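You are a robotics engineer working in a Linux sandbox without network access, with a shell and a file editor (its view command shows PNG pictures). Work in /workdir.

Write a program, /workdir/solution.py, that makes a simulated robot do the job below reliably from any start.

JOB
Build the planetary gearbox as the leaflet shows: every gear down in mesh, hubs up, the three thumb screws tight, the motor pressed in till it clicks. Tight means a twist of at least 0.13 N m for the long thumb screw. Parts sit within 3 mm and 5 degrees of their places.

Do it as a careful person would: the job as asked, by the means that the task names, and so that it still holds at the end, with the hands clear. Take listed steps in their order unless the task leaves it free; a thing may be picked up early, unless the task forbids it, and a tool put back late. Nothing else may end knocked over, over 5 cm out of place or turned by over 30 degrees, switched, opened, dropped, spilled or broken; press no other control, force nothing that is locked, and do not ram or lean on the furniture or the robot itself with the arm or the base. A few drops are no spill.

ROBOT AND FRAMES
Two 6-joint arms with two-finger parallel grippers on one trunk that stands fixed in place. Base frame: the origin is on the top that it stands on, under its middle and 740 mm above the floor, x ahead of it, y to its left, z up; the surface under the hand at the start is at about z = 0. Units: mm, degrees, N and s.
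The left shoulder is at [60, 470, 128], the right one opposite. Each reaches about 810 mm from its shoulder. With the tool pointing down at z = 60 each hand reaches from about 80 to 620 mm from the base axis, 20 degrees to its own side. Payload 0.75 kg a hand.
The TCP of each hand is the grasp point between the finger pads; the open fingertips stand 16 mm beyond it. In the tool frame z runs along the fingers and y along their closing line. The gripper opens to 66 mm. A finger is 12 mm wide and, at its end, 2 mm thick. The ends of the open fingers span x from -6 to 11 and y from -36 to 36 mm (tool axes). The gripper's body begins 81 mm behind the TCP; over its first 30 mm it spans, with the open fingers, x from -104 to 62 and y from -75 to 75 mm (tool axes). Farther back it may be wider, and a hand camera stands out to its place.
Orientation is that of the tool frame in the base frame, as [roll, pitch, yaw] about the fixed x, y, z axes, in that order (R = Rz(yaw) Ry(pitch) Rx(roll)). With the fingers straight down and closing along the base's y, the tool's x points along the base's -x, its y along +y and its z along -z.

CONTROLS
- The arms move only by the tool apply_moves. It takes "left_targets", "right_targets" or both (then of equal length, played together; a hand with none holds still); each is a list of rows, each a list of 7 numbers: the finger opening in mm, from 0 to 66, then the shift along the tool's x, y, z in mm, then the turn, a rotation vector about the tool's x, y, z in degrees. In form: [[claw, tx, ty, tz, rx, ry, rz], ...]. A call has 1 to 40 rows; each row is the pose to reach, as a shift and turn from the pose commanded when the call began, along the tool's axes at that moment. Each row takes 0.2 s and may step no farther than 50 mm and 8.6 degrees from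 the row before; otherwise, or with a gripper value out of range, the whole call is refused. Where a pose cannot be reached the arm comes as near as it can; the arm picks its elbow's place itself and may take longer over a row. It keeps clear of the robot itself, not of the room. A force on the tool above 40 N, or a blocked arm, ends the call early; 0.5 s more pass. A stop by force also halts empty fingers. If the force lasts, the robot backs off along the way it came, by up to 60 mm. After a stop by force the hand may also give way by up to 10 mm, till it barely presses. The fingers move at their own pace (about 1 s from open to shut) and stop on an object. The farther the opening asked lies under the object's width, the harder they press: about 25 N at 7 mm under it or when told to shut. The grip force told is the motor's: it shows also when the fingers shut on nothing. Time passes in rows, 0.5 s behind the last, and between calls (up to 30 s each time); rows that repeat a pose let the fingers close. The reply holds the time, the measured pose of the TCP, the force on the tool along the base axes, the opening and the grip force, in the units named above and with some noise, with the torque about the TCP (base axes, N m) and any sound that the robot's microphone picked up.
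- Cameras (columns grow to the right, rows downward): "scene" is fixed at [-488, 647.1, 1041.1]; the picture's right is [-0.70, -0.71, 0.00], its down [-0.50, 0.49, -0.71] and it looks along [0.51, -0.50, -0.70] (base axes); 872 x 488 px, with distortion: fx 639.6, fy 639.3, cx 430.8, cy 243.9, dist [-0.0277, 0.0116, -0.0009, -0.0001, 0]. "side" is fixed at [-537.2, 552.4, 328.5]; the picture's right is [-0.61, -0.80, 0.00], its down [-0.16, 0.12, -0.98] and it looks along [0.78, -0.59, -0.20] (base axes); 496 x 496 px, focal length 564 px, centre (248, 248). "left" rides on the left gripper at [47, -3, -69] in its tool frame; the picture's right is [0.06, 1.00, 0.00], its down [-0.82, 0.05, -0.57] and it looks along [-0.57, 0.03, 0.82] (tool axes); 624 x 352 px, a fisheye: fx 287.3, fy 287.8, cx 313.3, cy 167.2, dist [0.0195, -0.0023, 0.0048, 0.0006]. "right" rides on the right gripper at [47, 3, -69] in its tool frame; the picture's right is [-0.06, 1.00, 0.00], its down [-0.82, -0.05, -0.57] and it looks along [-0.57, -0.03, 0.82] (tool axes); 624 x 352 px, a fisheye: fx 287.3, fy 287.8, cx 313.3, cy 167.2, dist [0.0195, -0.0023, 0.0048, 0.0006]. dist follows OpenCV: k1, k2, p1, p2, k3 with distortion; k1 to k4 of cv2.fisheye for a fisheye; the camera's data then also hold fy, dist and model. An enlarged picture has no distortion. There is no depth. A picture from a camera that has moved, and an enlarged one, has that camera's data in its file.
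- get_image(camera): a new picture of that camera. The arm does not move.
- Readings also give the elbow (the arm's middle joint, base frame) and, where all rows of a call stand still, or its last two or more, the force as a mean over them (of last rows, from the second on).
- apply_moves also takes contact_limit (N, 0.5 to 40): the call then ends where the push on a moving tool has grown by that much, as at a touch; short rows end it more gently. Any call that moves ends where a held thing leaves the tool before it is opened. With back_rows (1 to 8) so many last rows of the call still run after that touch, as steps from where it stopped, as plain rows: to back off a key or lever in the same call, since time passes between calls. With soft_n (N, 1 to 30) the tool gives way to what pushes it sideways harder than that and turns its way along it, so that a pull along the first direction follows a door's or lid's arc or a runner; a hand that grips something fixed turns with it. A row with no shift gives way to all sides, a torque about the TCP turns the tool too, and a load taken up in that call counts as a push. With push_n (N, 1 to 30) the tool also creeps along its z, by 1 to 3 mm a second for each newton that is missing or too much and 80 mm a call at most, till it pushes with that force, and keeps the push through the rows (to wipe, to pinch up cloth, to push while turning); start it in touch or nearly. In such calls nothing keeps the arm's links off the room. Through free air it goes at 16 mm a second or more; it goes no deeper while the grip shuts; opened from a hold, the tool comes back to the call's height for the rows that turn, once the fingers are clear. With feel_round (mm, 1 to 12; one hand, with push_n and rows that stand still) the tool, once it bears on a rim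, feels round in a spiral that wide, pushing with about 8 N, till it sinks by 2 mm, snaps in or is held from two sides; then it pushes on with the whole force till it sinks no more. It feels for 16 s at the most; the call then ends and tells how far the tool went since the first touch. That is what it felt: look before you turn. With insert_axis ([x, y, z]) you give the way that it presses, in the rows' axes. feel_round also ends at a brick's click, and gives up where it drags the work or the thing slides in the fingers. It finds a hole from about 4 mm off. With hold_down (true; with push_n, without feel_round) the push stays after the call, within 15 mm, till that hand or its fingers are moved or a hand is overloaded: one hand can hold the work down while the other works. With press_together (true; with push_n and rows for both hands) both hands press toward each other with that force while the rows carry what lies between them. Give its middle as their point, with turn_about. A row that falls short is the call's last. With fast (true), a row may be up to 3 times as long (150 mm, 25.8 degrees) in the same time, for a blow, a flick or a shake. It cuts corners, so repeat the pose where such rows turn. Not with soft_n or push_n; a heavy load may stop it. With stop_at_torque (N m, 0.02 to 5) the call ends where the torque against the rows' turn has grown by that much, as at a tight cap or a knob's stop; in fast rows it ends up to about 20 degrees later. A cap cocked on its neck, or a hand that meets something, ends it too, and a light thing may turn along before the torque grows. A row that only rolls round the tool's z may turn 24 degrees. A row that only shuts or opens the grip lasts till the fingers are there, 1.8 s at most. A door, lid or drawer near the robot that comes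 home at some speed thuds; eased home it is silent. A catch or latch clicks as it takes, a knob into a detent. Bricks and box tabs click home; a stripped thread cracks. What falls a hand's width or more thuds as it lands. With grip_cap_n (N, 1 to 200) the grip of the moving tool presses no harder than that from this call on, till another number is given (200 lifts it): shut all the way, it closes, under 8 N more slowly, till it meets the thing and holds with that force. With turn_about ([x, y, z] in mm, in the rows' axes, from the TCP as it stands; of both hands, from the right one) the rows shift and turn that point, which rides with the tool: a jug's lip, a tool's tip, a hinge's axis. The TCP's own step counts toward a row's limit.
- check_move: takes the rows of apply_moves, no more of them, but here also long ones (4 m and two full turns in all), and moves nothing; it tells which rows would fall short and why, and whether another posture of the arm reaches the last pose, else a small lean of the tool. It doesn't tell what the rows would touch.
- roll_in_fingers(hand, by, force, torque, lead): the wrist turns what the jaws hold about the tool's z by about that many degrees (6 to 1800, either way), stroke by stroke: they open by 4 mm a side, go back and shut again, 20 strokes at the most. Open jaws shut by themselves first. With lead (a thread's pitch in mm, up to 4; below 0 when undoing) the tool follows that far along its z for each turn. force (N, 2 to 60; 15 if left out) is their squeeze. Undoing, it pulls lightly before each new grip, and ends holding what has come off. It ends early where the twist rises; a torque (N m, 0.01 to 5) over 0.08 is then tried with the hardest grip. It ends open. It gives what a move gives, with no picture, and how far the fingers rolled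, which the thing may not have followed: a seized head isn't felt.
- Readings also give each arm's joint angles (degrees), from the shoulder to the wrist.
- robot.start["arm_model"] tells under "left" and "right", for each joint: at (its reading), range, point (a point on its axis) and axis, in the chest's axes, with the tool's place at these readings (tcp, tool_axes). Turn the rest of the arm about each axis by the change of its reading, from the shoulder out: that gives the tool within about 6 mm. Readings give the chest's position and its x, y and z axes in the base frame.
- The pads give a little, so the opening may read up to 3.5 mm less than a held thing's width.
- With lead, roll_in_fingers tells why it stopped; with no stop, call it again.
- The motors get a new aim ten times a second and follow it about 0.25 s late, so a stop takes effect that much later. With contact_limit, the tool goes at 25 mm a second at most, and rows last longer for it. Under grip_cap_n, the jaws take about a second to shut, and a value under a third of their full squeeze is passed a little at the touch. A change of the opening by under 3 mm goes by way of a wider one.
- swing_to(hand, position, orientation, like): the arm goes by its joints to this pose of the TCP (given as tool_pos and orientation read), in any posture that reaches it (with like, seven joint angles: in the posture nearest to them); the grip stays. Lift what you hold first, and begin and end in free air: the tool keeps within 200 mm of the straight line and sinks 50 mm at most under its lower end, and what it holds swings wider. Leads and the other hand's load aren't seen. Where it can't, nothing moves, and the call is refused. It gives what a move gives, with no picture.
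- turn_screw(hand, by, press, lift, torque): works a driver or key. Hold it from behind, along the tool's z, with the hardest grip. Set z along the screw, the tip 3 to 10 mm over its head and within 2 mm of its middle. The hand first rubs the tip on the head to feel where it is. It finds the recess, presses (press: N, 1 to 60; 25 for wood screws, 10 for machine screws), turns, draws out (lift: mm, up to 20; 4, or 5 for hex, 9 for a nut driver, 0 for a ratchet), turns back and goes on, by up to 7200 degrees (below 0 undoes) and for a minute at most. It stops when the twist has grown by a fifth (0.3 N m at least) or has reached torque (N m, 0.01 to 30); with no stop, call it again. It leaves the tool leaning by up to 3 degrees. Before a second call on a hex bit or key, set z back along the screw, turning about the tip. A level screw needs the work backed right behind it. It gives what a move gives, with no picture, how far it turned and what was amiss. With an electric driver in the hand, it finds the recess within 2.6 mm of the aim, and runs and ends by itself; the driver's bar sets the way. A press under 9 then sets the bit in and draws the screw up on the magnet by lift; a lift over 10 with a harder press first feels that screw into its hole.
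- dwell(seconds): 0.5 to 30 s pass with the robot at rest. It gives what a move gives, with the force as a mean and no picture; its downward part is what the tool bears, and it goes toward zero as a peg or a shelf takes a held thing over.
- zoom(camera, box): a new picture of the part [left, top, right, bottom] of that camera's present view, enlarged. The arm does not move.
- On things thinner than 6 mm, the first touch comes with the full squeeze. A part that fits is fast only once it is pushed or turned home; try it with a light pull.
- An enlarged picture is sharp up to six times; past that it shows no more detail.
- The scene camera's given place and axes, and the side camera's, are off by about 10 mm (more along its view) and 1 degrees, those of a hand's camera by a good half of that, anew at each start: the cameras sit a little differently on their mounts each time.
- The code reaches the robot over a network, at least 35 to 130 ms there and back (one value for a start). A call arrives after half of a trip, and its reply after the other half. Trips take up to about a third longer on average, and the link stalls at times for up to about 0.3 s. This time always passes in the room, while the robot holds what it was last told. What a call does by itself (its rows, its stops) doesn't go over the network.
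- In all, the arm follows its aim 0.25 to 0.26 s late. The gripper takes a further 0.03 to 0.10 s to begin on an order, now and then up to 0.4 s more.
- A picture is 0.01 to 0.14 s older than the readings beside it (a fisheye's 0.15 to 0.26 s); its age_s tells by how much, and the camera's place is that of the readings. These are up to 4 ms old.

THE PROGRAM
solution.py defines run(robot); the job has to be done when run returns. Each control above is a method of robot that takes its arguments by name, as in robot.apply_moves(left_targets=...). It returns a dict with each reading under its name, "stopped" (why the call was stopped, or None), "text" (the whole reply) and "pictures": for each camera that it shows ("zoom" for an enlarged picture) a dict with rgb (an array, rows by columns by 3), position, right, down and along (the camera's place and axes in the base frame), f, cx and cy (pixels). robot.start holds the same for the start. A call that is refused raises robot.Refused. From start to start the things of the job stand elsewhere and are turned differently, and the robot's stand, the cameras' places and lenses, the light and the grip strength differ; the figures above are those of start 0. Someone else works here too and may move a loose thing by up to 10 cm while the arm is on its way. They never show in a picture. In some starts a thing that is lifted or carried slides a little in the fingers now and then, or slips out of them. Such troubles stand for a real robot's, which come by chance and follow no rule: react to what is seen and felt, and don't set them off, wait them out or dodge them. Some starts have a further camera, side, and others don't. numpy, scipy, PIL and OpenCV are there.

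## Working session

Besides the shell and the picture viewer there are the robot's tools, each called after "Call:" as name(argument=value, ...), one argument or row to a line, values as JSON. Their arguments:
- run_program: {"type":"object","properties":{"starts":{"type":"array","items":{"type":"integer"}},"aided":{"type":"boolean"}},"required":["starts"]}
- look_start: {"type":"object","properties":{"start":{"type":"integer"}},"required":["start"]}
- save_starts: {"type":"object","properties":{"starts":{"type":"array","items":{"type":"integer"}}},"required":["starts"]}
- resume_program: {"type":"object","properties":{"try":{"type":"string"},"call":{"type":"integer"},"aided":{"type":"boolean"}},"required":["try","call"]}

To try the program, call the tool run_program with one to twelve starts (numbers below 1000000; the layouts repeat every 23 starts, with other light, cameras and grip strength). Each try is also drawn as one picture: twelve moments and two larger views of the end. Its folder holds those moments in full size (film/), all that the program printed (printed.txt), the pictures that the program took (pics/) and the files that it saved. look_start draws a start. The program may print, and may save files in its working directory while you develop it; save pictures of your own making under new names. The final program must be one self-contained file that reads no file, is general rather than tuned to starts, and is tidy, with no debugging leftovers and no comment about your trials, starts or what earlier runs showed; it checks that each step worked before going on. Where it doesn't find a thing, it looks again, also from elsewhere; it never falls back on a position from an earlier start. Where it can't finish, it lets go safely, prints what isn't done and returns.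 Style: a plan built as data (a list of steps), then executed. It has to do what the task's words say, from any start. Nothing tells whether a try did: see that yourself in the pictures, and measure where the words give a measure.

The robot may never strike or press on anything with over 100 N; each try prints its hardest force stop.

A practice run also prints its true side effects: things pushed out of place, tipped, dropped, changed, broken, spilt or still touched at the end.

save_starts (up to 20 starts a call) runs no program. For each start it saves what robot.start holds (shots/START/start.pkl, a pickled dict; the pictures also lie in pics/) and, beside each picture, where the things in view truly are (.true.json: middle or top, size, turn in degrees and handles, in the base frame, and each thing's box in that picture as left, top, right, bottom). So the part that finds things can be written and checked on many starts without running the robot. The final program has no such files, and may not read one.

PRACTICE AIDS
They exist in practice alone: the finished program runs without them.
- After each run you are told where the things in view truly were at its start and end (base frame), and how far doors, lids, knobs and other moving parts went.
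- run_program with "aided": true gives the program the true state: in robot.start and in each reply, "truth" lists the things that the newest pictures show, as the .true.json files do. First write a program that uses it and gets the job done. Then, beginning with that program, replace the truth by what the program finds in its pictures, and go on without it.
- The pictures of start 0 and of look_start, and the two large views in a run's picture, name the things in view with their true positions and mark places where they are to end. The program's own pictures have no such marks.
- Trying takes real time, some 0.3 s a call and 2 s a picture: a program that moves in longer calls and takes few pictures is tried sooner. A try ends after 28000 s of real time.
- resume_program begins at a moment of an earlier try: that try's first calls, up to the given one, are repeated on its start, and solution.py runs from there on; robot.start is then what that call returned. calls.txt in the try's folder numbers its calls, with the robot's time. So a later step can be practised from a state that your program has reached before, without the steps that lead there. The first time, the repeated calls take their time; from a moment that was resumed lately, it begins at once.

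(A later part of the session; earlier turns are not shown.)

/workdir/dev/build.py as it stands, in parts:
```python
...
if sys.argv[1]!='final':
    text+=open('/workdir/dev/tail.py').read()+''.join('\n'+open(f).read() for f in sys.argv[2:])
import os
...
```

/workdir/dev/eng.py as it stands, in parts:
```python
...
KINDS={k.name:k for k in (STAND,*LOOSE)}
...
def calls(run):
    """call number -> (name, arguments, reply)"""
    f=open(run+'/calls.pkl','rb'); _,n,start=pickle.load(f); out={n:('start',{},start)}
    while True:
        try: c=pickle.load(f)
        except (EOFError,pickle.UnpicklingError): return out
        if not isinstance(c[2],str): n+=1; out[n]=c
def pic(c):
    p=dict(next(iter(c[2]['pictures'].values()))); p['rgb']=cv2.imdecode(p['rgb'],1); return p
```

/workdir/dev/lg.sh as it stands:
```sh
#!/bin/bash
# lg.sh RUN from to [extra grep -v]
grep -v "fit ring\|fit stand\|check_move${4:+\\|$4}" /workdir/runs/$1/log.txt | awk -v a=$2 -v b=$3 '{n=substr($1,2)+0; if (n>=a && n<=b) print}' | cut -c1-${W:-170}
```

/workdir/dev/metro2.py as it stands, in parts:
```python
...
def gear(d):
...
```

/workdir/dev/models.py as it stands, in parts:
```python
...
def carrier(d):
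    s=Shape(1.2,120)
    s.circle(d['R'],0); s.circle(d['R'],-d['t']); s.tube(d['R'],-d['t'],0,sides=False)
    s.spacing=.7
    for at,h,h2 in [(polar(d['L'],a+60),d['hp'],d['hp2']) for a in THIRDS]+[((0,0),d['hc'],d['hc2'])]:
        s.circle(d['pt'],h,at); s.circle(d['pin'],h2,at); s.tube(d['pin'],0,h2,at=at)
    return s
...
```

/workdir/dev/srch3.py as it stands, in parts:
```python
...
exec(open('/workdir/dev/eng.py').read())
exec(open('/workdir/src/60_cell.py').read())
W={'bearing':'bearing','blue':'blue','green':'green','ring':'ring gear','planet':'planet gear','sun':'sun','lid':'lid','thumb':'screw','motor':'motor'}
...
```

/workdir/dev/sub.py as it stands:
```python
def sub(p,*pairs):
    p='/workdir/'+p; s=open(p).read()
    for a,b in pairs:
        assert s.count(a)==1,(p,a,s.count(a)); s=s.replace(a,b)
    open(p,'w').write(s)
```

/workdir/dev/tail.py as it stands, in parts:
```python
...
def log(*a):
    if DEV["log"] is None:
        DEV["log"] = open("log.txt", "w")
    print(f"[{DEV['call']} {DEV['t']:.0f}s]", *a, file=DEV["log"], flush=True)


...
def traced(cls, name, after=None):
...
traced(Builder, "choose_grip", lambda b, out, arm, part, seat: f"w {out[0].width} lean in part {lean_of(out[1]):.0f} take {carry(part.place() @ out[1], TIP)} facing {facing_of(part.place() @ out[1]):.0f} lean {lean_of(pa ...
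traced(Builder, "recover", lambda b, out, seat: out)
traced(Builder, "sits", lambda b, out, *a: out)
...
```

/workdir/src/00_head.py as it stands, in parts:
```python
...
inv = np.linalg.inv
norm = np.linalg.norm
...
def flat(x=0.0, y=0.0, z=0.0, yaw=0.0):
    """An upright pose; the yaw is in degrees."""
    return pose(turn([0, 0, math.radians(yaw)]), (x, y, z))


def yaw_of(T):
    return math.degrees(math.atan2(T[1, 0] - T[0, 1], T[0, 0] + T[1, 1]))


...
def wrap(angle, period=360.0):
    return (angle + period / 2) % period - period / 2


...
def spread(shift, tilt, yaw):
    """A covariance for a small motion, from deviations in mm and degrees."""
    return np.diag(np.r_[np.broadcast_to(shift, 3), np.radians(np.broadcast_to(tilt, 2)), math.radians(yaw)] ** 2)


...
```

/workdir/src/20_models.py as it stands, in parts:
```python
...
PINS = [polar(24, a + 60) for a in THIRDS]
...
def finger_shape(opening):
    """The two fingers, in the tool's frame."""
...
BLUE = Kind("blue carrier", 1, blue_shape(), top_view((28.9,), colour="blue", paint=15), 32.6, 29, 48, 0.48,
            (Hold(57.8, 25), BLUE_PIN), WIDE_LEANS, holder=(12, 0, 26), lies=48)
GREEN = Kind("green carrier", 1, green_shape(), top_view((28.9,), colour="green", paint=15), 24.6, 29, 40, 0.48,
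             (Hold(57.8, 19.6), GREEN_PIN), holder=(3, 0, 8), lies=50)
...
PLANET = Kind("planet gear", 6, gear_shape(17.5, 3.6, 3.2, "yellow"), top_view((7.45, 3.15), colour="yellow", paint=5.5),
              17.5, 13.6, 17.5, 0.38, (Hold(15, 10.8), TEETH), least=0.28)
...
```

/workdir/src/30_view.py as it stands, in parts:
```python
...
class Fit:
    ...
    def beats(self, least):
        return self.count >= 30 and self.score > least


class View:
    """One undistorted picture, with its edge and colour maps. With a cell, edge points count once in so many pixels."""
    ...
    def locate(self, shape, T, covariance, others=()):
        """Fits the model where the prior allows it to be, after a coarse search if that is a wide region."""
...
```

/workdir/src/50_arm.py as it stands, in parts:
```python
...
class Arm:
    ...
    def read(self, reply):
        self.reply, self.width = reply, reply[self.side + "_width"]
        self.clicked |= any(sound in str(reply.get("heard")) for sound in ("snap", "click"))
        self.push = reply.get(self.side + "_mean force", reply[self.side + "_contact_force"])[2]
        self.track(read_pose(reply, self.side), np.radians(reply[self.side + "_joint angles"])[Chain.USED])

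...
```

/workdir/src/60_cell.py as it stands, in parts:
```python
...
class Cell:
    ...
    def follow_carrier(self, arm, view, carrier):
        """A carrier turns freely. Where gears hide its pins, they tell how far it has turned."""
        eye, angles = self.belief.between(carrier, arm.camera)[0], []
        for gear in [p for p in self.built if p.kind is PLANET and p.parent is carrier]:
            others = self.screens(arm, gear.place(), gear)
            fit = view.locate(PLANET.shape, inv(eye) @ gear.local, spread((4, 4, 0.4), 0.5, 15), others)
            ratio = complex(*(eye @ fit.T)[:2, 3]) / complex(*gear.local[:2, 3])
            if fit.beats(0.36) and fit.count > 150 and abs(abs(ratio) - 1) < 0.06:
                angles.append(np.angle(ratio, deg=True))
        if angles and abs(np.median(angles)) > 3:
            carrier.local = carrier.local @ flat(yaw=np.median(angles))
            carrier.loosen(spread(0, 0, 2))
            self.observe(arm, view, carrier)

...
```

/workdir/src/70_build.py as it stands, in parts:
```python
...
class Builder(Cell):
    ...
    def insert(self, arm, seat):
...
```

```bash
cd /workdir && cat > dev/fol.py <<'E'
exec(open('/workdir/dev/eng.py').read())
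for name in sys.argv[1:]:
    run='runs/'+name; C=calls(run); out=[]; t0=time.time(); cnt=0
    for v in pickle.load(open(run+'/views.pkl','rb')):
        fs=[f for f in v['fits'] if f['built'] and f['kind'] in('blue carrier','green carrier')]
        if not fs or len(v['fits'])<2 or v['call']>460: continue
        f=fs[0]; eye=inv(f['T']); view=None; res=[]
        O=[(finger_shape(round(v['width'])),*f['others'][0][1:])]+[(KINDS[o[0]].shape,*o[1:]) for o in f['others'][1:] if o[0] in KINDS]+[(KINDS[f['kind']].shape,f['T'],.6)]
        top=32.8 if 'blue' in f['kind'] else 24.8
        for i,o in enumerate(O):
            L=eye@o[1]
            if o[0] is PLANET.shape and abs(L[2,3]-top)<1.5 and abs(norm(L[:2,3])-24)<3:
                view=view or View(pic(C[v['call']]))
                for test in (0,12):
                    Lt=flat(yaw=test)@L
                    fit=view.locate(PLANET.shape,inv(eye)@Lt,spread((4,4,.4),.5,15),O[:i]+O[i+1:]); cnt+=1
                    r=complex(*(eye@fit.T)[:2,3])/complex(*L[:2,3])
                    res.append(f"{fit.score:.2f}/{fit.count}/{abs(r):.2f}/{np.angle(r,deg=True):.1f}")
        if res: print(name[-2:],v['call'],(v['held'] or '-')[:3],' | '.join(' '.join(res[i:i+2]) for i in range(0,len(res),2)))
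    print('s per locate',(time.time()-t0)/max(cnt,1))
E
(python3 dev/fol.py 030_start41 > /tmp/f1.txt &  python3 dev/fol.py 029_start114 > /tmp/f2.txt; wait); cat /tmp/f1.txt /tmp/f2.txt
```

```text
41 187 pla 0.50/271/1.00/0.6 0.50/271/1.01/0.7
41 191 - 0.52/525/1.02/0.3 0.52/525/1.02/0.4
41 204 pla 0.55/454/1.01/0.0 0.55/456/1.01/0.1
41 209 pla 0.56/268/1.02/-0.5 0.56/268/1.02/-0.4 | 0.45/235/1.01/-0.3 0.45/235/1.01/-0.3
41 213 - 0.55/358/1.02/-0.8 0.55/359/1.02/-0.7 | 0.51/477/1.01/0.0 0.51/476/1.01/0.0
41 227 pla 0.52/573/1.02/-1.0 0.52/573/1.02/-1.0 | 0.51/582/1.01/0.1 0.52/582/1.01/0.2
41 233 pla 0.50/574/1.02/-2.0 0.51/575/1.02/-1.9 | 0.51/584/1.01/-0.5 0.52/583/1.00/-0.5 | 0.48/324/0.99/-0.1 0.48/322/0.99/-0.1
41 237 - 0.51/579/1.02/-1.3 0.51/580/1.02/-1.2 | 0.52/590/1.01/0.1 0.51/590/1.01/0.1 | 0.56/572/0.99/0.7 0.56/572/0.99/0.7
41 254 gre 0.00/0/1.00/-0.0 0.00/0/1.00/12.0 | 0.60/281/1.01/0.4 0.61/278/1.01/0.4 | 0.00/0/1.00/0.0 0.00/0/1.00/12.0
41 262 gre 0.00/0/1.00/0.0 0.00/0/0.89/16.0 | 0.61/228/1.00/1.3 0.61/227/1.00/1.3 | 0.00/0/1.00/-0.0 0.00/0/1.00/12.0
41 311 pla 0.48/263/1.00/0.4 0.48/263/1.00/0.5
41 315 - 0.51/520/1.06/1.1 0.51/520/1.06/1.1
41 329 pla 0.50/531/1.04/0.7 0.50/530/1.04/0.7
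41 335 pla 0.47/406/1.05/0.7 0.47/408/1.05/0.8 | 0.47/268/1.01/-0.2 0.47/267/1.01/-0.2
41 339 - 0.50/521/1.05/0.3 0.50/520/1.05/0.4 | 0.52/504/1.01/-0.4 0.52/504/1.01/-0.4
41 353 pla 0.47/594/1.06/0.2 0.48/594/1.05/0.2 | 0.54/577/1.01/-0.1 0.54/577/1.01/-0.0
41 362 pla 0.49/583/1.06/11.9 0.50/584/1.06/12.1 | 0.50/568/1.01/11.2 0.50/567/1.01/11.2 | 0.44/322/0.99/-0.1 0.44/321/0.99/-0.2
41 366 - 0.48/594/1.06/11.5 0.48/594/1.06/11.6 | 0.52/572/1.01/11.3 0.52/572/1.01/11.3 | 0.48/551/0.99/-0.2 0.48/551/0.99/-0.2
41 379 pla 0.50/573/1.06/2.7 0.50/575/1.06/2.8 | 0.52/586/1.00/1.7 0.52/586/1.00/1.7
41 386 pla 0.50/579/1.06/11.7 0.50/578/1.06/11.8 | 0.53/576/1.00/10.8 0.53/576/1.00/10.8 | 0.45/318/0.99/-0.1 0.46/317/0.99/-0.2
41 390 - 0.53/589/1.06/11.5 0.53/589/1.06/11.5 | 0.51/579/1.00/11.1 0.51/579/1.00/11.1 | 0.50/566/0.99/-0.1 0.50/566/0.99/-0.2
41 405 pla 0.51/590/1.05/11.2 0.51/590/1.05/11.2 | 0.56/570/1.01/11.1 0.57/571/1.01/11.1
41 441 pla 0.51/558/1.05/13.5 0.52/555/1.05/13.6 | 0.51/627/1.00/12.7 0.51/628/1.00/12.7
s per locate 0.6817276353637377
14 234 pla 0.35/249/1.00/-0.3 0.36/247/1.01/-0.3
14 238 - 0.39/498/1.01/-0.3 0.39/497/1.01/-0.3
14 287 pla 0.42/579/1.01/-0.2 0.42/580/1.01/-0.2
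14 293 pla 0.43/591/1.01/0.7 0.43/591/1.01/0.7 | 0.35/329/0.99/0.0 0.35/329/0.99/0.0
14 297 - 0.43/580/1.01/0.3 0.43/580/1.01/0.3 | 0.41/587/1.03/0.2 0.42/586/1.03/0.2
14 310 pla 0.40/520/1.01/-0.3 0.40/520/1.01/-0.3 | 0.40/79/1.02/0.4 0.39/79/1.02/0.5
14 319 pla 0.36/450/1.00/-1.2 0.36/448/1.00/-1.1 | 0.00/0/1.53/-15.1 0.33/28/1.06/-0.4 | 0.38/263/1.01/0.4 0.38/263/1.01/0.4
14 323 - 0.41/517/1.01/-0.5 0.41/517/1.01/-0.5 | 0.39/156/1.02/1.6 0.39/156/1.02/1.7 | 0.40/514/1.00/1.9 0.40/512/1.00/1.9
14 338 gre 0.59/259/1.01/0.2 0.59/259/1.01/0.2 | 0.00/0/1.00/0.0 0.00/0/1.00/12.0 | 0.00/0/1.00/-0.0 0.15/119/1.20/27.8
14 344 gre 0.61/179/1.00/1.5 0.61/179/1.00/1.5 | 0.00/0/1.00/-0.0 0.00/0/1.00/12.0 | 0.00/11/0.99/1.2 0.12/105/1.07/33.3
14 397 pla 0.30/285/1.00/0.1 0.30/285/1.00/0.2
14 401 - 0.37/545/1.03/0.7 0.37/545/1.03/0.8
14 416 pla 0.39/302/1.02/1.5 0.39/302/1.02/1.6
14 426 pla 0.43/144/1.02/1.1 0.43/144/1.02/1.2 | 0.30/242/1.01/-0.2 0.30/243/1.01/-0.2
14 430 - 0.44/230/1.04/0.7 0.44/230/1.03/0.8 | 0.37/520/1.01/-0.3 0.37/519/1.01/-0.3
14 445 pla 0.44/577/1.04/-0.3 0.44/576/1.04/-0.2 | 0.45/540/1.01/-0.4 0.46/549/1.01/-0.4
14 455 pla 0.44/573/1.04/0.3 0.44/565/1.04/0.4 | 0.43/581/1.02/-0.4 0.43/581/1.02/-0.4 | 0.33/323/0.99/-0.2 0.33/323/0.99/-0.2
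14 459 - 0.43/599/1.02/-0.1 0.43/598/1.02/-0.0 | 0.46/547/1.03/-1.0 0.45/549/1.03/-1.0 | 0.40/562/1.03/0.3 0.40/559/1.03/0.4
s per locate 0.5720352000660367
```

```bash
cd /workdir && python3 - <<'E'
import sys
sys.path.insert(0,'/workdir/dev')
from sub import sub
sub('src/60_cell.py',
 ('''            ratio = complex(*(eye @ fit.T)[:2, 3]) / complex(*gear.local[:2, 3])
            if fit.beats(0.36) and fit.count > 150 and abs(abs(ratio) - 1) < 0.06:
                angles.append(np.angle(ratio, deg=True))
''','''            x, y = (eye @ fit.T)[:2, 3]
            if fit.beats(0.33) and fit.count > 150 and abs(math.hypot(x, y) - norm(PINS[0])) < 2:
                angles.append(wrap(math.degrees(math.atan2(y, x)) - 60, 120))
'''))
sub('dev/tail.py',('traced(Builder, "recover",','traced(Cell, "follow_carrier", lambda cell, out, arm, view, carrier: f"{carrier.kind.name} yaw {yaw_of(carrier.local):.1f}" if carrier.kind in (BLUE, GREEN) else "")\ntraced(Builder, "recover",'))
E
sed -n 75,100p dev/tail.py; bash dev/lg.sh 030_start41 291 315 | cut -c1-165
```

```text
    if len(P) > 1:
        px, n, _ = v.normals(T, P, t); off, w = v.candidates(px, n, 3); g = (w * np.exp(-.5 * off ** 2)).max(1)
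        for p, gg in zip((px + .5) * sc - .5, g):
            cv2.circle(im, (int(p[0] * 8), int(p[1] * 8)), 8, (0, 255, 0) if gg > .35 else (255, 0, 255), -1, cv2.LINE_AA, 3)
    return im


_locate = View.locate
def locate(self, shape, T, covariance, others=()):
    t0 = time.process_time()
    fit = _locate(self, shape, T, covariance, others)
    name = next((k.name for k in (STAND, *LOOSE) if k.shape is shape), "fingers")
    d = untwist(inv(T) @ fit.T)
    log(f"      fit {name}: {fit.score:.2f} n{fit.count} paint {self.painted_share(shape, fit.T):.1f} d {d[:3]} {np.degrees(d[3:])} "
        f"chi {math.sqrt(d @ np.linalg.solve(covariance, d)):.1f} f{self.f:.0f} {time.process_time() - t0:.1f}s")
    if DEV["overlay"] is True or DEV["overlay"] and DEV["overlay"][0] <= DEV["call"] <= DEV["overlay"][1]:
        os.makedirs("ov", exist_ok=True); DEV["n"] += 1
        cv2.imwrite(f"ov/{DEV['call']:04d}_{DEV['n']:03d}_{name.split()[0]}.jpg", overlay(self, shape, fit.T, others))
    return fit
View.locate = locate


def traced(cls, name, after=None):
    plain = getattr(cls, name)
    def call(self, *a, **k):
        try:
[291 497s]       fit green carrier: 0.55 n376 paint 1.0 d [-0.91  0.2   0.24] [-0.03  0.   -1.15] chi 2.4 f453 0.1s
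[291 497s] ===== 9 planet gear 4 onto the green carrier real 1049
[292 503s]   travel left to [200. 320. 205.] yaw 0 miss [-1.82  0.26  0.17]
[294 503s]   choose_grip w 15 lean in part 0 take [  14.24 -199.97   19.34] facing 7 lean 0 put facing 7.128607041940331 cpu 99.9
[295 509s]   travel right to [  14.24 -199.97   48.05] yaw 7 miss [-1.21  0.27  0.05]
[296 509s]       fit planet gear: 0.56 n607 paint 1.0 d [0.45 0.59 0.78] [-0.04  0.29 -0.09] chi 0.9 f1636 0.5s
[296 509s]   resight [  14.73 -199.5     9.24] yaw -8.1 tilt [-0.1   0.03]
[297 512s]   arrive   miss [ 0.33 -0.51 -0.47] turn [ 0.12 -0.03  0.02] F [0.06 0.14 2.01]
[298 512s]       fit planet gear: 0.53 n586 paint 1.0 d [ 0.22  0.16 -0.2 ] [-0.01  0.24 -0.03] chi 0.5 f1639 0.4s
[298 512s]   resight [  14.96 -199.4     9.12] yaw -8.1 tilt [-0.1   0.15]
[299 515s]   arrive   miss [ 0.75 -0.08  0.34] turn [ 0.01 -0.12  0.19] F [0.22 1.25 2.1 ]
[300 517s]   grip (3,) width 13.4 force 32.9 tips [  15.38 -199.7    20.52] F [-0.05  1.39  3.7 ]
[302 518s]       fit planet gear: 0.50 n319 paint 0.9 d [ 0.18 -0.2  -0.15] [-0.15 -0.03 -0.12] chi 0.4 f1639 0.4s
[302 518s]   inspect width 13.4 tips in part [ 0.27 -0.09 11.51] [ -2.81   0.13 -27.51] yaw -15.2 tilt [-0.21  0.27]
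[303 525s]   travel right to [126.71  10.81 112.09] yaw 7 miss [ 0.41 -2.13 -1.32]
[304 525s]       fit planet gear: 0.58 n320 paint 0.9 d [-0.14 -0.02  0.23] [ 0.08 -0.    0.16] chi 0.5 f1639 0.4s
[304 525s]   inspect width 13.4 tips in part [ 0.36 -0.07 11.37] [ -2.89   0.14 -27.37] yaw -15.1 tilt [-0.15  0.27]
[305 525s]       fit green carrier: 0.61 n286 paint 0.8 d [-0.32  0.16  0.06] [ 0.2  -0.01 -0.1 ] chi 1.6 f696 0.5s
[306 529s]   arrive   miss [ 0.03 -0.23  0.3 ] turn [-0.01  0.15  0.09] F [0.57 0.7  2.24]
[306 529s]   offset planet gear [-0.16 -0.15 18.5 ] tilt 0.1 turn 0.1
[307 531s]   sink 10.3 tips [126.04  10.58  94.69] F [0.08 1.19 2.19]
[307 531s]   offset planet gear [-0.38  0.67  7.03] tilt 0.1 turn 0.1
[308 533s]   sink 9.5 tips [125.79  11.62  87.22] F [-0.07  1.79  5.27]
[308 533s]   offset planet gear [ 0.39  1.47 -0.44] tilt 0.2 turn 0.1
[309 534s]   sink 2.1 tips [125.61  12.47  87.13] F [ 0.18  3.26 10.86]
[309 534s]   offset planet gear [ 1.04  2.09 -0.53] tilt 0.4 turn 0.1
[310 534s]       fit planet gear: 0.57 n248 paint 0.9 d [-0.01 -0.15  0.23] [ 0.   -0.29 -0.01] chi 0.7 f1639 0.4s
[310 534s]   inspect width 13.4 tips in part [ 0.38  0.07 11.23] [ -2.9    0.01 -27.23] yaw -15.1 tilt [-0.15  0.05]
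[311 534s]       fit green carrier: 0.51 n218 paint 0.7 d [-0.03  0.5   0.48] [-0.81  1.05 -0.64] chi 6.0 f584 0.1s
[311 534s]   offset planet gear [0.16 0.42 0.51] tilt 2.4 turn 0.6
[312 537s]   grip (21,) width 21.4 force 0.1 tips [125.85  11.48  84.83] F [0.06 1.75 6.08]
[314 539s]       fit planet gear: 0.59 n518 paint 1.0 d [ 1.14 -1.56  0.42] [-0.45  0.37  0.04] chi 2.4 f1637 0.7s
[314 539s]   offset planet gear [-0.47 -0.77  0.83] tilt 2.4 turn 0.6
[314 539s]   sits True
[315 539s]       fit green carrier: 0.58 n246 paint 0.8 d [-0.11 -0.49  0.1 ] [ 1.53 -0.93  0.17] chi 7.4 f678 0.4s
[315 539s] ===== 10 planet gear 5 onto the green carrier real 1151
```

```bash
cd /workdir && head -30 dev/tight.py; head -30 dev/stats.py; python3 dev/tight.py 030 2>&1 | tail -15 | cut -c1-220
```

```text
import sys,glob,re
for f in [f for p in sys.argv[1:] for f in sorted(glob.glob(f'/workdir/runs/{p}*/log.txt'))]:
    out=None
    for line in open(f):
        if '=====' in line:
            if out: print(out)
            out=f.split('/')[-2][4:]+' '+line.split()[6] if 'tight' in line else None
        elif out:
            m=re.search(r'offset thumb screw \[\s*(\S+)\s+(\S+)\s+(\S+)\s*\]',line)
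            if m: out+=f' {float(m[3]):.1f}'
            m=re.search(r'roll_to \((\S+), 0\) (\w+) q6 (\S+).* T (\S+) w (\S+) g (\S+)',line)
            if m and (m[2]=='True' or float(m[6])>17): out+=f' [{"S" if m[2]=="True" else "-"} {abs(float(m[3])):.0f} T{m[4]} g{float(m[6]):.0f}]'
            if 'TROUBLE' in line: out+=' TROUBLE'
"""stats.py RUNPREFIX...: first-fit scores by the step that made them"""
import sys,glob,re,collections,numpy as np
S=collections.defaultdict(list); T=collections.defaultdict(list)
for f in [f for p in sys.argv[1:] for f in sorted(glob.glob(f'/workdir/runs/{p}*/log.txt'))]:
    pend=[]; run=f.split('/')[-2]
    for line in open(f):
        m=re.match(r'\[(\d+) (\d+)s\]\s+(\S+) ?(.*)',line)
        if not m: continue
        n,t,w,rest=m.groups()
        if w=='fit':
            name,sc=re.match(r'(.*?): (\S+)',rest).groups(); pend.append((name,float(sc),run,int(n)))
        elif w in('resight','inspect','see_screw','sits') and pend:
            S[(pend[-1][0],w)].append(pend[-1][1:]); pend=[]
        elif w not in ('offset',):
            for p in pend: S[(p[0],'other')].append(p[1:])
            pend=[]
for k in sorted(S):
    v=sorted(S[k]); print(f'{k[0]:14s}{k[1]:10s} n{len(v):4d} med {v[len(v)//2][0]:.2f} low', ' '.join(f"{s:.2f}@{r.split('start')[1]}:{n}" for s,r,n in v[:5]))
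start40 1 -0.6 -1.3 -2.1 -2.8 -3.7 [S 12 T-0.08 g25] [- 50 T0.23 g25] -4.6
start40 2 -1.0 -1.6 -2.3 -3.1 -3.8 [S 12 T-0.1 g25] [- 49 T0.27 g25] -4.8
start40 3 -0.5 -1.6 -2.0 -2.8 -3.8 [S 23 T-0.11 g25] [- 60 T0.25 g25] -4.5
start41 1 -1.0 -1.6 -2.4 -3.6 -4.5 [- 50 T0.01 g33] [- 10 T0.08 g33] [S 27 T-0.12 g33] [- 66 T0.12 g33] -5.3
start41 2 -0.9 -1.5 -2.4 -3.2 -4.0 [S 13 T-0.17 g33] [- 50 T0.12 g33] -4.8
start41 3 -0.9 -1.6 -2.4 -3.3 -4.3 [- 50 T0.04 g33] [- 10 T0.06 g33] [S 25 T-0.13 g33] [- 63 T0.12 g33] -4.9
start42 1 -1.0 -1.4 -2.3 -3.1 -4.0 [S 11 T-0.11 g33] [- 48 T0.25 g32] -4.8
start42 2 -0.5 -1.2 -1.9 -2.8 -3.6 [S 12 T-0.1 g33] [- 50 T0.25 g33] -4.4
start42 3 -0.8 -1.4 -2.0 -2.9 -3.8 [S 10 T-0.12 g33] [- 47 T0.27 g33] -4.5
start43 1 -1.0 -1.2 -1.9 -2.8 -3.8 [S 11 T-0.06 g31] [- 49 T0.33 g30] -4.9
start43 2 -0.5 -0.8 -1.8 -2.5 -3.6 [S 13 T-0.12 g31] [- 50 T0.13 g30] -4.2
start43 3 -0.7 -1.4 -2.2 -3.0 -3.9 [S 10 T-0.05 g31] [- 47 T0.21 g31] -4.6
start44 1 -0.2 -0.7 -2.1 -2.8 -3.7 [S 9 T-0.06 g33] [- 47 T0.24 g34] -4.6
start44 2 -0.4 -1.0 -1.7 -2.7 -3.6 [S 26 T-0.13 g33] [- 63 T0.17 g33] -4.5
start44 3 -0.5 -1.1 -1.9 -2.9 -3.7 [S 10 T-0.1 g33] [- 48 T0.17 g32] -4.3
```

```bash
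cd /workdir && for r in runs/030_*; do echo -n "$r: "; grep -o "heard[^,]*,[^,]*" $r/log.txt | cut -c1-50 | sort | uniq -c | tr '\n' ';'; grep "offset motor" $r/log.txt | tail -1 | cut -c1-90; done
```

```text
runs/030_start33: [774 1422s]   offset motor [-0.02  0.04  0.5 ] tilt 0.1 turn 0.7
runs/030_start34: [679 1275s]   offset motor [0.06 0.13 0.37] tilt 0.1 turn -0.2
runs/030_start35: [737 1435s]   offset motor [-0.83  0.19 -0.92] tilt 0.9 turn -0.7
runs/030_start36: [656 1203s]   offset motor [ 0.14 -0.29  0.21] tilt 0.8 turn -0.3
runs/030_start37: [639 1176s]   offset motor [-0.14  0.14  0.71] tilt 0.1 turn -0.1
runs/030_start38: [745 1357s]   offset motor [-0.26 -0.03  0.49] tilt 0.1 turn 0.1
runs/030_start39: [722 1311s]   offset motor [-0.33  0.27  0.77] tilt 0.2 turn 0.1
runs/030_start40: [657 1174s]   offset motor [0.05 0.04 0.49] tilt 0.1 turn 0.0
runs/030_start41: [1062 1935s]   offset motor [-0.09 -0.04  0.34] tilt 0.2 turn -0.0
runs/030_start42: [713 1213s]   offset motor [ 0.19 -0.21  0.33] tilt 0.6 turn -0.1
runs/030_start43: [659 1196s]   offset motor [0.23 0.29 0.17] tilt 0.6 turn 0.1
runs/030_start44: [707 1283s]   offset motor [-0.08  0.01  0.57] tilt 0.1 turn 0.0
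```

```bash
cd /workdir && cat > dev/heard.py <<'E'
import sys,glob,pickle
for run in sorted(glob.glob(f'/workdir/runs/{sys.argv[1]}*')):
    f=open(run+'/calls.pkl','rb'); _,n,start=pickle.load(f); out=[]
    while True:
        try: c=pickle.load(f)
        except (EOFError,pickle.UnpicklingError): break
        if not isinstance(c[2],str):
            n+=1
            if c[2].get('heard'): out.append(f"{n}:{str(c[2]['heard'])[:22]}")
    print(run[-7:],n,' '.join(out))
E
python3 dev/heard.py 030; tail -3 runs/030_start33/calls.txt | cut -c1-200; grep -c . runs/030_start33/calls.txt; grep -i "heard\|snap" runs/030_start33/calls.txt | head -3 | cut -c1-200
```

```text
start33 775 768:snap
start34 680 673:snap
start35 738 731:snap
start36 657 650:snap
start37 640 633:snap
start38 746 739:snap
start39 723 716:snap
start40 658 651:snap
start41 1063 1056:snap
start42 714 707:snap
start43 660 653:snap
start44 708 701:snap
773 1421.7 s zoom
774 1422.1 s zoom
775 1427.8 s apply_moves
775
```

```bash
cd /workdir && cat dev/build.py; cat src/10_shape.py; python3 dev/build.py final; awk 'length>125' solution.py | wc -l; awk '{ if (length>m) m=length } END {print m}' solution.py; python3 -m pyflakes solution.py 2>&1 | head
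```

```text
"""build.py [final | dev [extra.py ...]]: writes solution.py"""
import sys,glob
text='\n'.join(open(f).read() for f in sorted(glob.glob('/workdir/src/*.py')))
if sys.argv[1]!='final':
    text+=open('/workdir/dev/tail.py').read()+''.join('\n'+open(f).read() for f in sys.argv[2:])
import os
out=os.environ.get('OUT','/workdir/solution.py')
compile(text,out,'exec'); open(out,'w').write(text); print(out,len(text.splitlines()),'lines')

# ---------------------------------------------------------------- wire models

class Shape:
    """The edges of a part as points with tangents, and the simple solids that hide what lies behind them."""

    def __init__(self, spacing, period=0.0, colour=None):
        self.spacing, self.period, self.colour = spacing, period, colour
        self.points, self.tangents, self.paint = np.zeros((0, 3)), np.zeros((0, 3)), np.zeros((0, 3))
        self.posts, self.tubes, self.blocks, self.corners, self.folds = [], [], [], [], np.zeros((0, 4, 3))

    def add(self, points, tangents):
        self.points, self.tangents = np.vstack([self.points, points]), np.vstack([self.tangents, tangents])

    def circle(self, r, z, at=(0, 0), arc=(0, 360)):
        span = math.radians(arc[1] - arc[0])
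        n = max(round(r * span / self.spacing), math.ceil(2.5 * span))
        a = math.radians(arc[0]) + span * (np.arange(n) + 0.5) / n
        self.add(np.c_[at[0] + r * np.cos(a), at[1] + r * np.sin(a), np.full(n, z)],
                  np.c_[-np.sin(a), np.cos(a), np.zeros(n)])

    def line(self, a, b):
        a, b = np.array(a, float), np.array(b, float)
        n = max(1, round(norm(b - a) / self.spacing))
        self.add(a + np.outer((np.arange(n) + 0.5) / n, b - a), np.tile((b - a) / norm(b - a), (n, 1)))

    def outline(self, corners, z):
        for a, b in zip(corners, [*corners[1:], corners[0]]):
            self.line([*a, z], [*b, z])

    def tube(self, r, z0, z1, bore=0.0, at=(0, 0), sides=True):
        self.tubes.append((*at, bore, r, z0, z1))
        if sides:
            self.posts.append((*at, r, z0 + 0.6, z1 - 0.6))

    def block(self, corners):
        planes = ConvexHull(corners).equations
        self.corners.append(corners)
        self.blocks.append(planes[np.unique(planes.round(4), axis=0, return_index=True)[1]])

    def solid(self, corners, keep):
        """A block whose edges show only where they form its outline; keep says which points of them count."""
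        self.block(corners)
        hull = ConvexHull(corners)
        for face, neighbours, plane in zip(hull.simplices, hull.neighbors, hull.equations[:, :3]):
            for k, other in enumerate(hull.equations[neighbours, :3]):
                if plane @ other < 0.9999 and tuple(plane) < tuple(other):
                    edge = Shape(self.spacing)
                    edge.line(*hull.points[np.delete(face, k)])
                    folds = [[[p, t, plane, other]] for p, t in zip(edge.points, edge.tangents) if keep(p)]
                    self.folds = np.vstack([self.folds, *folds])

    def prism(self, corners, z0, z1):
        self.block([[*c, z] for c in corners for z in (z0, z1)])

    def box(self, x0, x1, half, z0, z1):
        corners = [(x0, -half), (x1, -half), (x1, half), (x0, half)]
        self.prism(corners, z0, z1)
        self.outline(corners, z0)
        self.outline(corners, z1)

    def painted(self, r, z, at=(0, 0), n=12):
        """Marks a ring of spots that show the part's colour."""
        self.paint = np.vstack([self.paint, [[*np.add(at, polar(r, 360 * (i + 0.5) / n)), z] for i in range(n)]])

    def edges(self, eye):
        """All edge points and their tangents, with the flanks of the round posts as seen from the eye."""
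        facing = np.einsum("nk,nfk->nf", eye - self.folds[:, 0], self.folds[:, 2:]) > 0
        outline = self.folds[facing[:, 0] != facing[:, 1]]
        points, tangents = [self.points, outline[:, 0]], [self.tangents, outline[:, 1]]
        for x, y, r, z0, z1 in self.posts:
            away = math.hypot(eye[0] - x, eye[1] - y)
            n = max(1, round((z1 - z0) / self.spacing / 1.5))
            for side in (-1, 1):
                a = math.atan2(eye[1] - y, eye[0] - x) + side * math.acos(min(1.0, r / away))
                points.append(np.c_[np.full(n, x + r * math.cos(a)), np.full(n, y + r * math.sin(a)),
                                    z0 + (z1 - z0) * (np.arange(n) + 0.5) / n])
                tangents.append(np.tile([0, 0, 1.0], (n, 1)))
        return np.vstack(points), np.vstack(tangents)

    def hides(self, points, eye, margin):
        """Which points the solids, grown by the margin, hide from the eye."""
        ray = eye - points
        ray[np.abs(ray) < 1e-9] = 1e-9
        hidden = np.zeros(len(points), bool)
        if self.tubes:
            x, y, bore, r, z0, z1 = np.array(self.tubes).T[:, :, None]
            ta, tb = (z0 - margin - points[:, 2]) / ray[:, 2], (z1 + margin - points[:, 2]) / ray[:, 2]
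            t0, t1 = np.maximum(np.minimum(ta, tb), 0), np.minimum(np.maximum(ta, tb), 1)
            px, py, dx, dy = points[:, 0] - x, points[:, 1] - y, ray[:, 0], ray[:, 1]
            nearest = np.clip(-(px * dx + py * dy) / (dx * dx + dy * dy), t0, t1)
            least, first, last = (np.hypot(px + t * dx, py + t * dy) for t in (nearest, t0, t1))
            in_wall = (bore == 0) | (np.maximum(first, last) > bore - margin)
            hidden |= ((t0 < t1) & (least < r + margin) & in_wall).any(0)
        for planes in self.blocks:
            gap, rate = points @ planes[:, :3].T + planes[:, 3] - margin, ray @ planes[:, :3].T
            t = -gap / np.where(np.abs(rate) < 1e-9, 1e-9, rate)
            enter = np.where(rate < -1e-9, t, 0).max(1).clip(0)
            hidden |= enter < np.where(rate >= -1e-9, t, 1).min(1).clip(None, 1)
        return hidden

    def depth(self, points):
        """How deep the deepest point lies in the solids; below zero, about how far the nearest is from them."""
        depths = [-(points @ planes[:, :3].T + planes[:, 3]).max(1) for planes in self.blocks]
        for x, y, bore, r, z0, z1 in self.tubes:
            away, z = np.hypot(points[:, 0] - x, points[:, 1] - y), points[:, 2]
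            depths.append(np.min([r - away, away - (bore or -r), z - z0, z1 - z], axis=0))
        return np.max(depths)

    def room_to(self, other, T):
        """The room between this shape and another that has the pose T in its frame."""
        return -max(self.depth(carry(T, other.points)), other.depth(carry(inv(T), self.points)))

    def span(self, T):
        """The heights of its lowest and its highest point at that pose."""
        heights = carry(T, self.points)[:, 2]
        return heights.min(), heights.max()

    def resting(self, R, about):
        """Its pose where it is turned by R and rests on the ground, with that spot of it over the origin."""
        T = R @ pose(p=-about)
        return pose(p=(0, 0, -self.span(T)[0])) @ T

/workdir/solution.py 2002 lines
18
137
python3.13: No module named pyflakes
```

```bash
cd /workdir && cat dev/slides.py; python3 dev/slides.py 030 | cut -c1-260
```

```text
"""slides.py PREFIX...: changes of the grip between two inspections of one carry, and slips"""
import sys,glob,re,numpy as np
for f in [f for p in sys.argv[1:] for f in sorted(glob.glob(f'/workdir/runs/{p}*/log.txt'))]:
    last=None; step=''; out=[]
    for line in open(f):
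        m=re.match(r'\[(\d+) (\d+)s\]\s+(\S+) ?(.*)',line)
        if not m: continue
        n,t,w,rest=m.groups()
        if w=='=====': step=rest.split(' real')[0][:22]
        if w=='grip': last=None
        if w=='inspect':
            v=np.array(re.findall(r'-?\d+\.?\d*',rest),float); v=np.r_[v[1:4],v[-2:]]
            if last is not None and (np.abs(v-last)[:3].max()>1.2 or np.abs(v-last)[3:].max()>2.5): out.append(f'{n} {step}: {np.round(v-last,1)}')
            last=v
        if w=='*' and 'left the tool' in rest: out.append(f'{n} {step}: SLIP')
    if out: print(f.split('/')[-2],'; '.join(out))
030_start33 148 3 the lower ring gear : [-2.9  1.2  1.4  2.4  2.1]; 257 6 planet gear 3 onto t: [ 0.1  0.1 -0.   0.7  2.5]; 338 9 planet gear 4 onto t: [ 0.1  0.1  2.   0.  -0. ]
030_start34 265 8 the upper ring gear : SLIP; 473 14 thumb screw 1 throu: [-0.3  0.4 -0.3  1.7 -2.7]
030_start35 634 20 the motor into the : SLIP
030_start37 436 14 thumb screw 1 throu: [-0.2  0.8 -0.1 -1.3  3.2]
030_start39 116 2 the blue carrier int: [-0.   0.   1.6  0.8  0. ]; 278 8 the upper ring gear : [-2.8  1.2  0.8  1.   0.7]; 528 16 thumb screw 3 throu: [-0.4 -0.3 -0.2  4.1  0.3]
030_start40 448 14 thumb screw 1 throu: [ 0.   0.4 -0.2 -3.2  4. ]
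030_start41 483 11 planet gear 6 onto : [ 0.6  0.5 -0.8 -5.6  6.8]; 486 11 planet gear 6 onto : [-0.1  0.3 -0.8 -7.8  1. ]; 558 11 planet gear 6 onto : [ 1.1 -1.2  1.6  9.4  9.2]; 561 11 planet gear 6 onto : [-0.2  0.2 -2.3  3.9  6.1]
030_start42 116 2 the blue carrier int: SLIP; 244 4 planet gear 1 onto t: [ 0.2  0.  -0.2 -0.2  5.1]
030_start44 476 14 thumb screw 1 throu: [ 0.1  0.5 -0.2 -0.1  3.9]
```

```bash
cd /workdir && cat > dev/stand.py <<'E'
import sys,glob,re,pickle,math,numpy as np
for run in [r for p in sys.argv[1:] for r in sorted(glob.glob(f'/workdir/runs/{p}*'))]:
    steps=[(int(l.split()[0][1:]),l.split('=====')[1].split()[0]) for l in open(run+'/log.txt') if '=====' in l]
    last=None; out=[]
    for v in pickle.load(open(run+'/views.pkl','rb')):
        fs=[f for f in v['fits'] if f['built'] and f['seen']]
        if len(fs)<2 or v['call']<steps[1][0]: continue
        S=fs[-1]['stand']; x=np.r_[S[:2,3],math.degrees(math.atan2(S[1,0],S[0,0]))]
        if last is not None and (np.hypot(*(x-last)[:2])>1.3 or abs((x[2]-last[2]+180)%360-180)>1.2):
            out.append(f"{v['call']}#{[s for n,s in steps if n<v['call']][-1]} {np.round(x-last,1)}")
        last=x
    print(run[-7:],'; '.join(out))
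E
python3 dev/stand.py 030 029
```

```text
start33 
start34 575#18 [ 2.  -3.6 -2.4]; 610#19 [-2.1  1.6 -0.8]
start35 556#18 [ 4.  -3.3 -3.6]
start36 
start37 
start38 
start39 
start40 
start41 559#11 [ 1.9  1.3 -0. ]; 562#11 [-2.4 -1.8 -0.1]; 567#11 [0.  1.8 0.3]; 570#11 [-1.4 -1.5  0. ]
start42 
start43 
start44 595#18 [ 7.  -6.2 -6.3]; 686#20 [-2.2 -3.3  1.8]
tart112 582#17 [ 3.1 -2.8 -2. ]; 621#18 [ 0.9 -0.5 -1.6]
tart113 
tart114 
tart115 656#18 [ 4.9 -5.8 -5. ]
tart116 
tart117 
tart118 
tart119 
tart120 
tart121 685#19 [-1.   2.8 -0.8]
```

```bash
cd /workdir && bash dev/lg.sh 030_start44 560 600 "fit thumb" | cut -c1-165; bash dev/lg.sh 030_start35 535 560 "fit thumb" | cut -c1-165
```

```text
[560 961s]   arrive   miss [-0.6  -0.69 -0.  ] turn [ 0.    0.12 -0.01] F [0.15 0.43 1.93]
[561 964s]   arrive   miss [-1.    0.78  0.31] turn [-0.08  0.17 -0.02] F [0.18 0.48 1.97]
[562 966s]   arrive   miss [-0.64  0.5  -0.49] turn [ 0.02 -0.03 -0.11] F [0.67 0.52 2.07]
[563 968s]   arrive   miss [-0.28 -0.74  0.33] turn [-0.1  -0.19 -0.12] F [-0.05  0.04  1.95]
[564 968s]   offset thumb screw [ 1.44 -4.95 -2.09] tilt 0.1 turn -2.8
[565 975s]   roll_to (160, 0, 1.5, 23) False q6 159.4 axis [201.63  -8.58 128.41] F [ 0.3 -3.1 -0.1] T 0.0 w 16.6 g 15.6
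[566 979s]   roll_to (-160, 23.3) False q6 -159.1 axis [199.21  -5.97 129.85] F [1.7 3.3 0.9] T 0.04 w 23.6 g 0.0
[567 979s]   see_screw head in tool [ 1.07  2.04 10.85] in lid [ 50.02  -6.63 -53.76]
[568 982s]   arrive   miss [ 0.86 -0.14 -0.29] turn [ 0.24 -0.01 -0.09] F [ 0.01 -0.18  1.08]
[569 984s]   arrive   miss [ 0.26 -0.17  1.13] turn [-0.07  0.09  0.09] F [0.36 0.13 2.25]
[570 986s]   arrive   miss [ 0.79 -0.29 -0.18] turn [ 0.    0.03 -0.  ] F [0.44 0.85 1.92]
[571 988s]   arrive   miss [-0.69 -0.34  0.72] turn [-0.08  0.08 -0.01] F [0.41 0.49 1.92]
[572 989s]   offset thumb screw [ 2.02 -6.63 -2.76] tilt 0.3 turn -5.1
[573 994s]   roll_to (160, 0, 1.5, 23) False q6 159.4 axis [204.12 -12.   127.29] F [ 1.  -3.3  2. ] T 0.02 w 16.7 g 15.6
[574 998s]   roll_to (-160, 23.3) False q6 -159.1 axis [200.39  -9.73 128.62] F [ 0.3 -2.4 -1.1] T 0.0 w 23.9 g 0.6
[576 998s]   see_screw head in tool [ 1.63  2.97 10.53] in lid [ 52.6  -10.86 -54.68]
[577 1002s]   arrive   miss [ 0.96  0.25 -1.49] turn [-0.08 -0.29 -0.09] F [0.64 0.94 1.89]
[578 1004s]   arrive   miss [-0.07  0.57  0.49] turn [ 0.04 -0.13 -0.1 ] F [-0.28 -0.16  2.  ]
[579 1005s]   offset thumb screw [  4.6  -10.86  -3.68] tilt 0.3 turn -1.6
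[580 1012s]    * apply_moves {'stopped': 'stopped in row 28 (right hand): the torque grew by the amount asked; the commanded pose is now the measured one', 'stopped 
[580 1012s]   roll_to (160, 0, 1.5, 12) True q6 114.0 axis [204.48 -11.25 127.22] F [-0.9  0.   1. ] T -0.1 w 16.6 g 15.1
[581 1014s]   roll_to (0.0, 23.3) False q6 -0.8 axis [204.36 -11.25 127.22] F [-0.1 -1.5 -1.3] T -0.01 w 23.6 g 0.1
[582 1014s]   see_screw head in tool [ 0.24 -0.51  9.56] in lid [ 53.17 -10.98 -55.19]
[583 1017s]    * apply_moves {'stopped': 'stopped in row 6 (right hand): the torque grew by the amount asked; the commanded pose is now the measured one', 'stopped i
[583 1017s]   roll_to (109.04520395687128, 0) True q6 8.8 axis [204.73 -11.29 127.24] F [1.2 2.9 1.4] T -0.06 w 16.3 g 33.1
[584 1020s]   roll_to (48.79391555182096, 0) False q6 47.0 axis [204.03 -11.78 127.14] F [-0.2 -1.2 -0.1] T 0.24 w 16.2 g 33.6
[585 1020s]   see_screw head in tool [-0.65 -0.07  9.83] in lid [ 53.7  -11.22 -55.64]
[585 1020s]   offset thumb screw [  5.7  -11.22  -4.64] tilt 0.5 turn 2.8
[586 1022s]   grip (23.3,) width 23.2 force 0.0 tips [201.37 -12.66 127.17] F [-0.15 -0.29  0.19]
[589 1026s]   roll_to (0, 23.3) False q6 0.5 axis [204.26 -11.5  155.76] F [ 0.6 -0.5 -1. ] T -0.02 w 23.2 g 0.1
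[589 1026s] ===== 18 thumb screw 2 tight real 2445
[592 1032s]   travel right to [ 200. -320.  205.] yaw 0 miss [-1.49 -2.53  0.51]
[593 1038s]   travel left to [122.44  39.41 152.3 ] yaw -30 miss [ 0.62  2.55 -4.06]
[594 1038s]       fit lid: 0.11 n486 paint 1.0 d [-0.62  1.02  0.47] [ 0.4  -0.11 -0.14] chi 2.3 f638 0.2s
[595 1038s]       fit lid: 0.51 n321 paint 1.0 d [ 6.9  -6.97 -0.21] [-0.04  0.04 -6.56] chi 3.3 f583 0.7s
[596 1043s]   roll_to (-160, 23.3) False q6 159.4 axis [124.92  40.19 147.53] F [-0.8  1.9 -0.2] T 0.03 w 23.6 g 0.1
[597 1043s]   see_screw head in tool [  2.95 -11.91  26.31] in lid [-24.06  41.74 -51.38]
[598 1045s]   arrive   miss [ 1.03  1.32 -0.92] turn [ 0.07 -0.12 -0.06] F [-0.07 -0.63  1.85]
[599 1047s]   arrive   miss [ 0.79  0.13 -1.39] turn [0.12 0.07 0.14] F [-0.18  0.19  1.57]
[600 1049s]   arrive   miss [ 0.79 -0.32 -1.09] turn [-0.08  0.11  0.15] F [ 0.03 -0.26  2.19]
[535 941s]   offset thumb screw [ 3.56 -4.38 -2.81] tilt 0.5 turn 5.9
[536 948s]   roll_to (160, 0, 1.5, 23) False q6 159.6 axis [207.39 -20.7  127.14] F [1.2 1.5 1. ] T 0.04 w 16.7 g 13.9
[537 952s]   roll_to (-160, 23.3) False q6 -159.3 axis [205.4  -19.76 128.7 ] F [-0.5 -2.  -0.9] T 0.03 w 23.9 g 0.1
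[538 952s]   see_screw head in tool [ 0.88  1.99 10.63] in lid [ 51.83  -4.97 -54.75]
[539 954s]   arrive   miss [0.21 0.82 0.85] turn [ 0.16 -0.   -0.13] F [0.44 0.75 2.45]
[540 956s]   arrive   miss [-0.54 -0.15 -0.57] turn [ 0.07  0.2  -0.22] F [0.29 0.66 1.93]
[541 957s]   offset thumb screw [ 3.83 -4.97 -3.75] tilt 0.5 turn -5.4
[542 964s]    * apply_moves {'stopped': 'stopped in row 24 (right hand): the torque grew by the amount asked; the commanded pose is now the measured one', 'stopped i
[542 964s]   roll_to (160, 0, 1.5, 12) True q6 82.2 axis [207.84 -20.1  125.86] F [0.4 0.3 1.6] T -0.07 w 16.7 g 12.9
[543 966s]   roll_to (0.0, 23.3) False q6 -0.2 axis [207.95 -20.09 125.87] F [-0.5 -0.7 -0.2] T 0.02 w 23.6 g 0.1
[544 966s]   see_screw head in tool [0.16 0.39 8.54] in lid [ 52.27  -5.16 -55.47]
[545 969s]    * apply_moves {'stopped': 'stopped in row 7 (right hand): the torque grew by the amount asked; the commanded pose is now the measured one', 'stopped in
[545 969s]   roll_to (109.70543852082541, 0) True q6 13.9 axis [207.52 -20.01 125.88] F [-1.6 -4.1 -0.2] T -0.12 w 16.7 g 22.4
[546 972s]   roll_to (53.850070169941766, 0) False q6 52.1 axis [207.49 -20.21 125.87] F [0.1 0.  0.4] T 0.17 w 16.7 g 23.3
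[547 972s]   see_screw head in tool [-0.14  0.1   8.78] in lid [ 52.63  -5.63 -55.79]
[547 972s]   offset thumb screw [ 4.63 -5.63 -4.79] tilt 0.1 turn 2.3
[548 974s]   grip (23.3,) width 23.6 force 0.1 tips [204.92 -20.53 125.98] F [-0.81 -2.6  -0.98]
[551 978s]   roll_to (0, 23.3) False q6 0.5 axis [207.31 -19.35 151.17] F [1.9 5.2 2.4] T 0.01 w 23.6 g 0.0
[551 978s] ===== 18 thumb screw 2 tight real 2201
[554 984s]   travel right to [ 200. -320.  205.] yaw 0 miss [-2.1  -0.95  0.23]
[555 990s]   travel left to [133.16  35.01 152.43] yaw -30 miss [ 0.46  3.55 -6.47]
[556 990s]       fit lid: 0.20 n372 paint 1.0 d [ 2.76 -0.49  0.53] [ 0.01 -0.34 -1.03] chi 4.5 f687 0.2s
[556 990s]       fit lid: 0.34 n348 paint 1.0 d [ 2.76 -2.14  2.31] [-0.28 -0.6  -3.76] chi 6.2 f687 0.9s
[557 994s]   roll_to (-160, 23.3) False q6 159.5 axis [135.12  36.29 146.04] F [-0.9  7.5 -2.6] T 0.02 w 23.2 g 0.0
[558 994s]   see_screw head in tool [ 3.35 -7.59 24.7 ] in lid [-23.39  41.77 -51.61]
[559 996s]   arrive   miss [-2.34 -0.51 -1.7 ] turn [ 0.14 -0.21 -0.31] F [ 0.05 -0.44  2.28]
[560 998s]   arrive   miss [-1.02  0.44  0.52] turn [-0.04 -0.07 -0.  ] F [ 0.17 -1.11  2.37]
```

```bash
cd /workdir && ls runs/030_start44/film | tr '\n' ' '; python3 -c "
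from PIL import Image
im=Image.open('runs/030_start44/film.png'); print(im.size)"
```

```text
00_0s.png 01_39s.png 02_93s.png 03_137s.png 04_199s.png 05_283s.png 06_444s.png 07_616s.png 08_764s.png 09_895s.png 10_1109s.png 11_1289s.png (1280, 1000)
```

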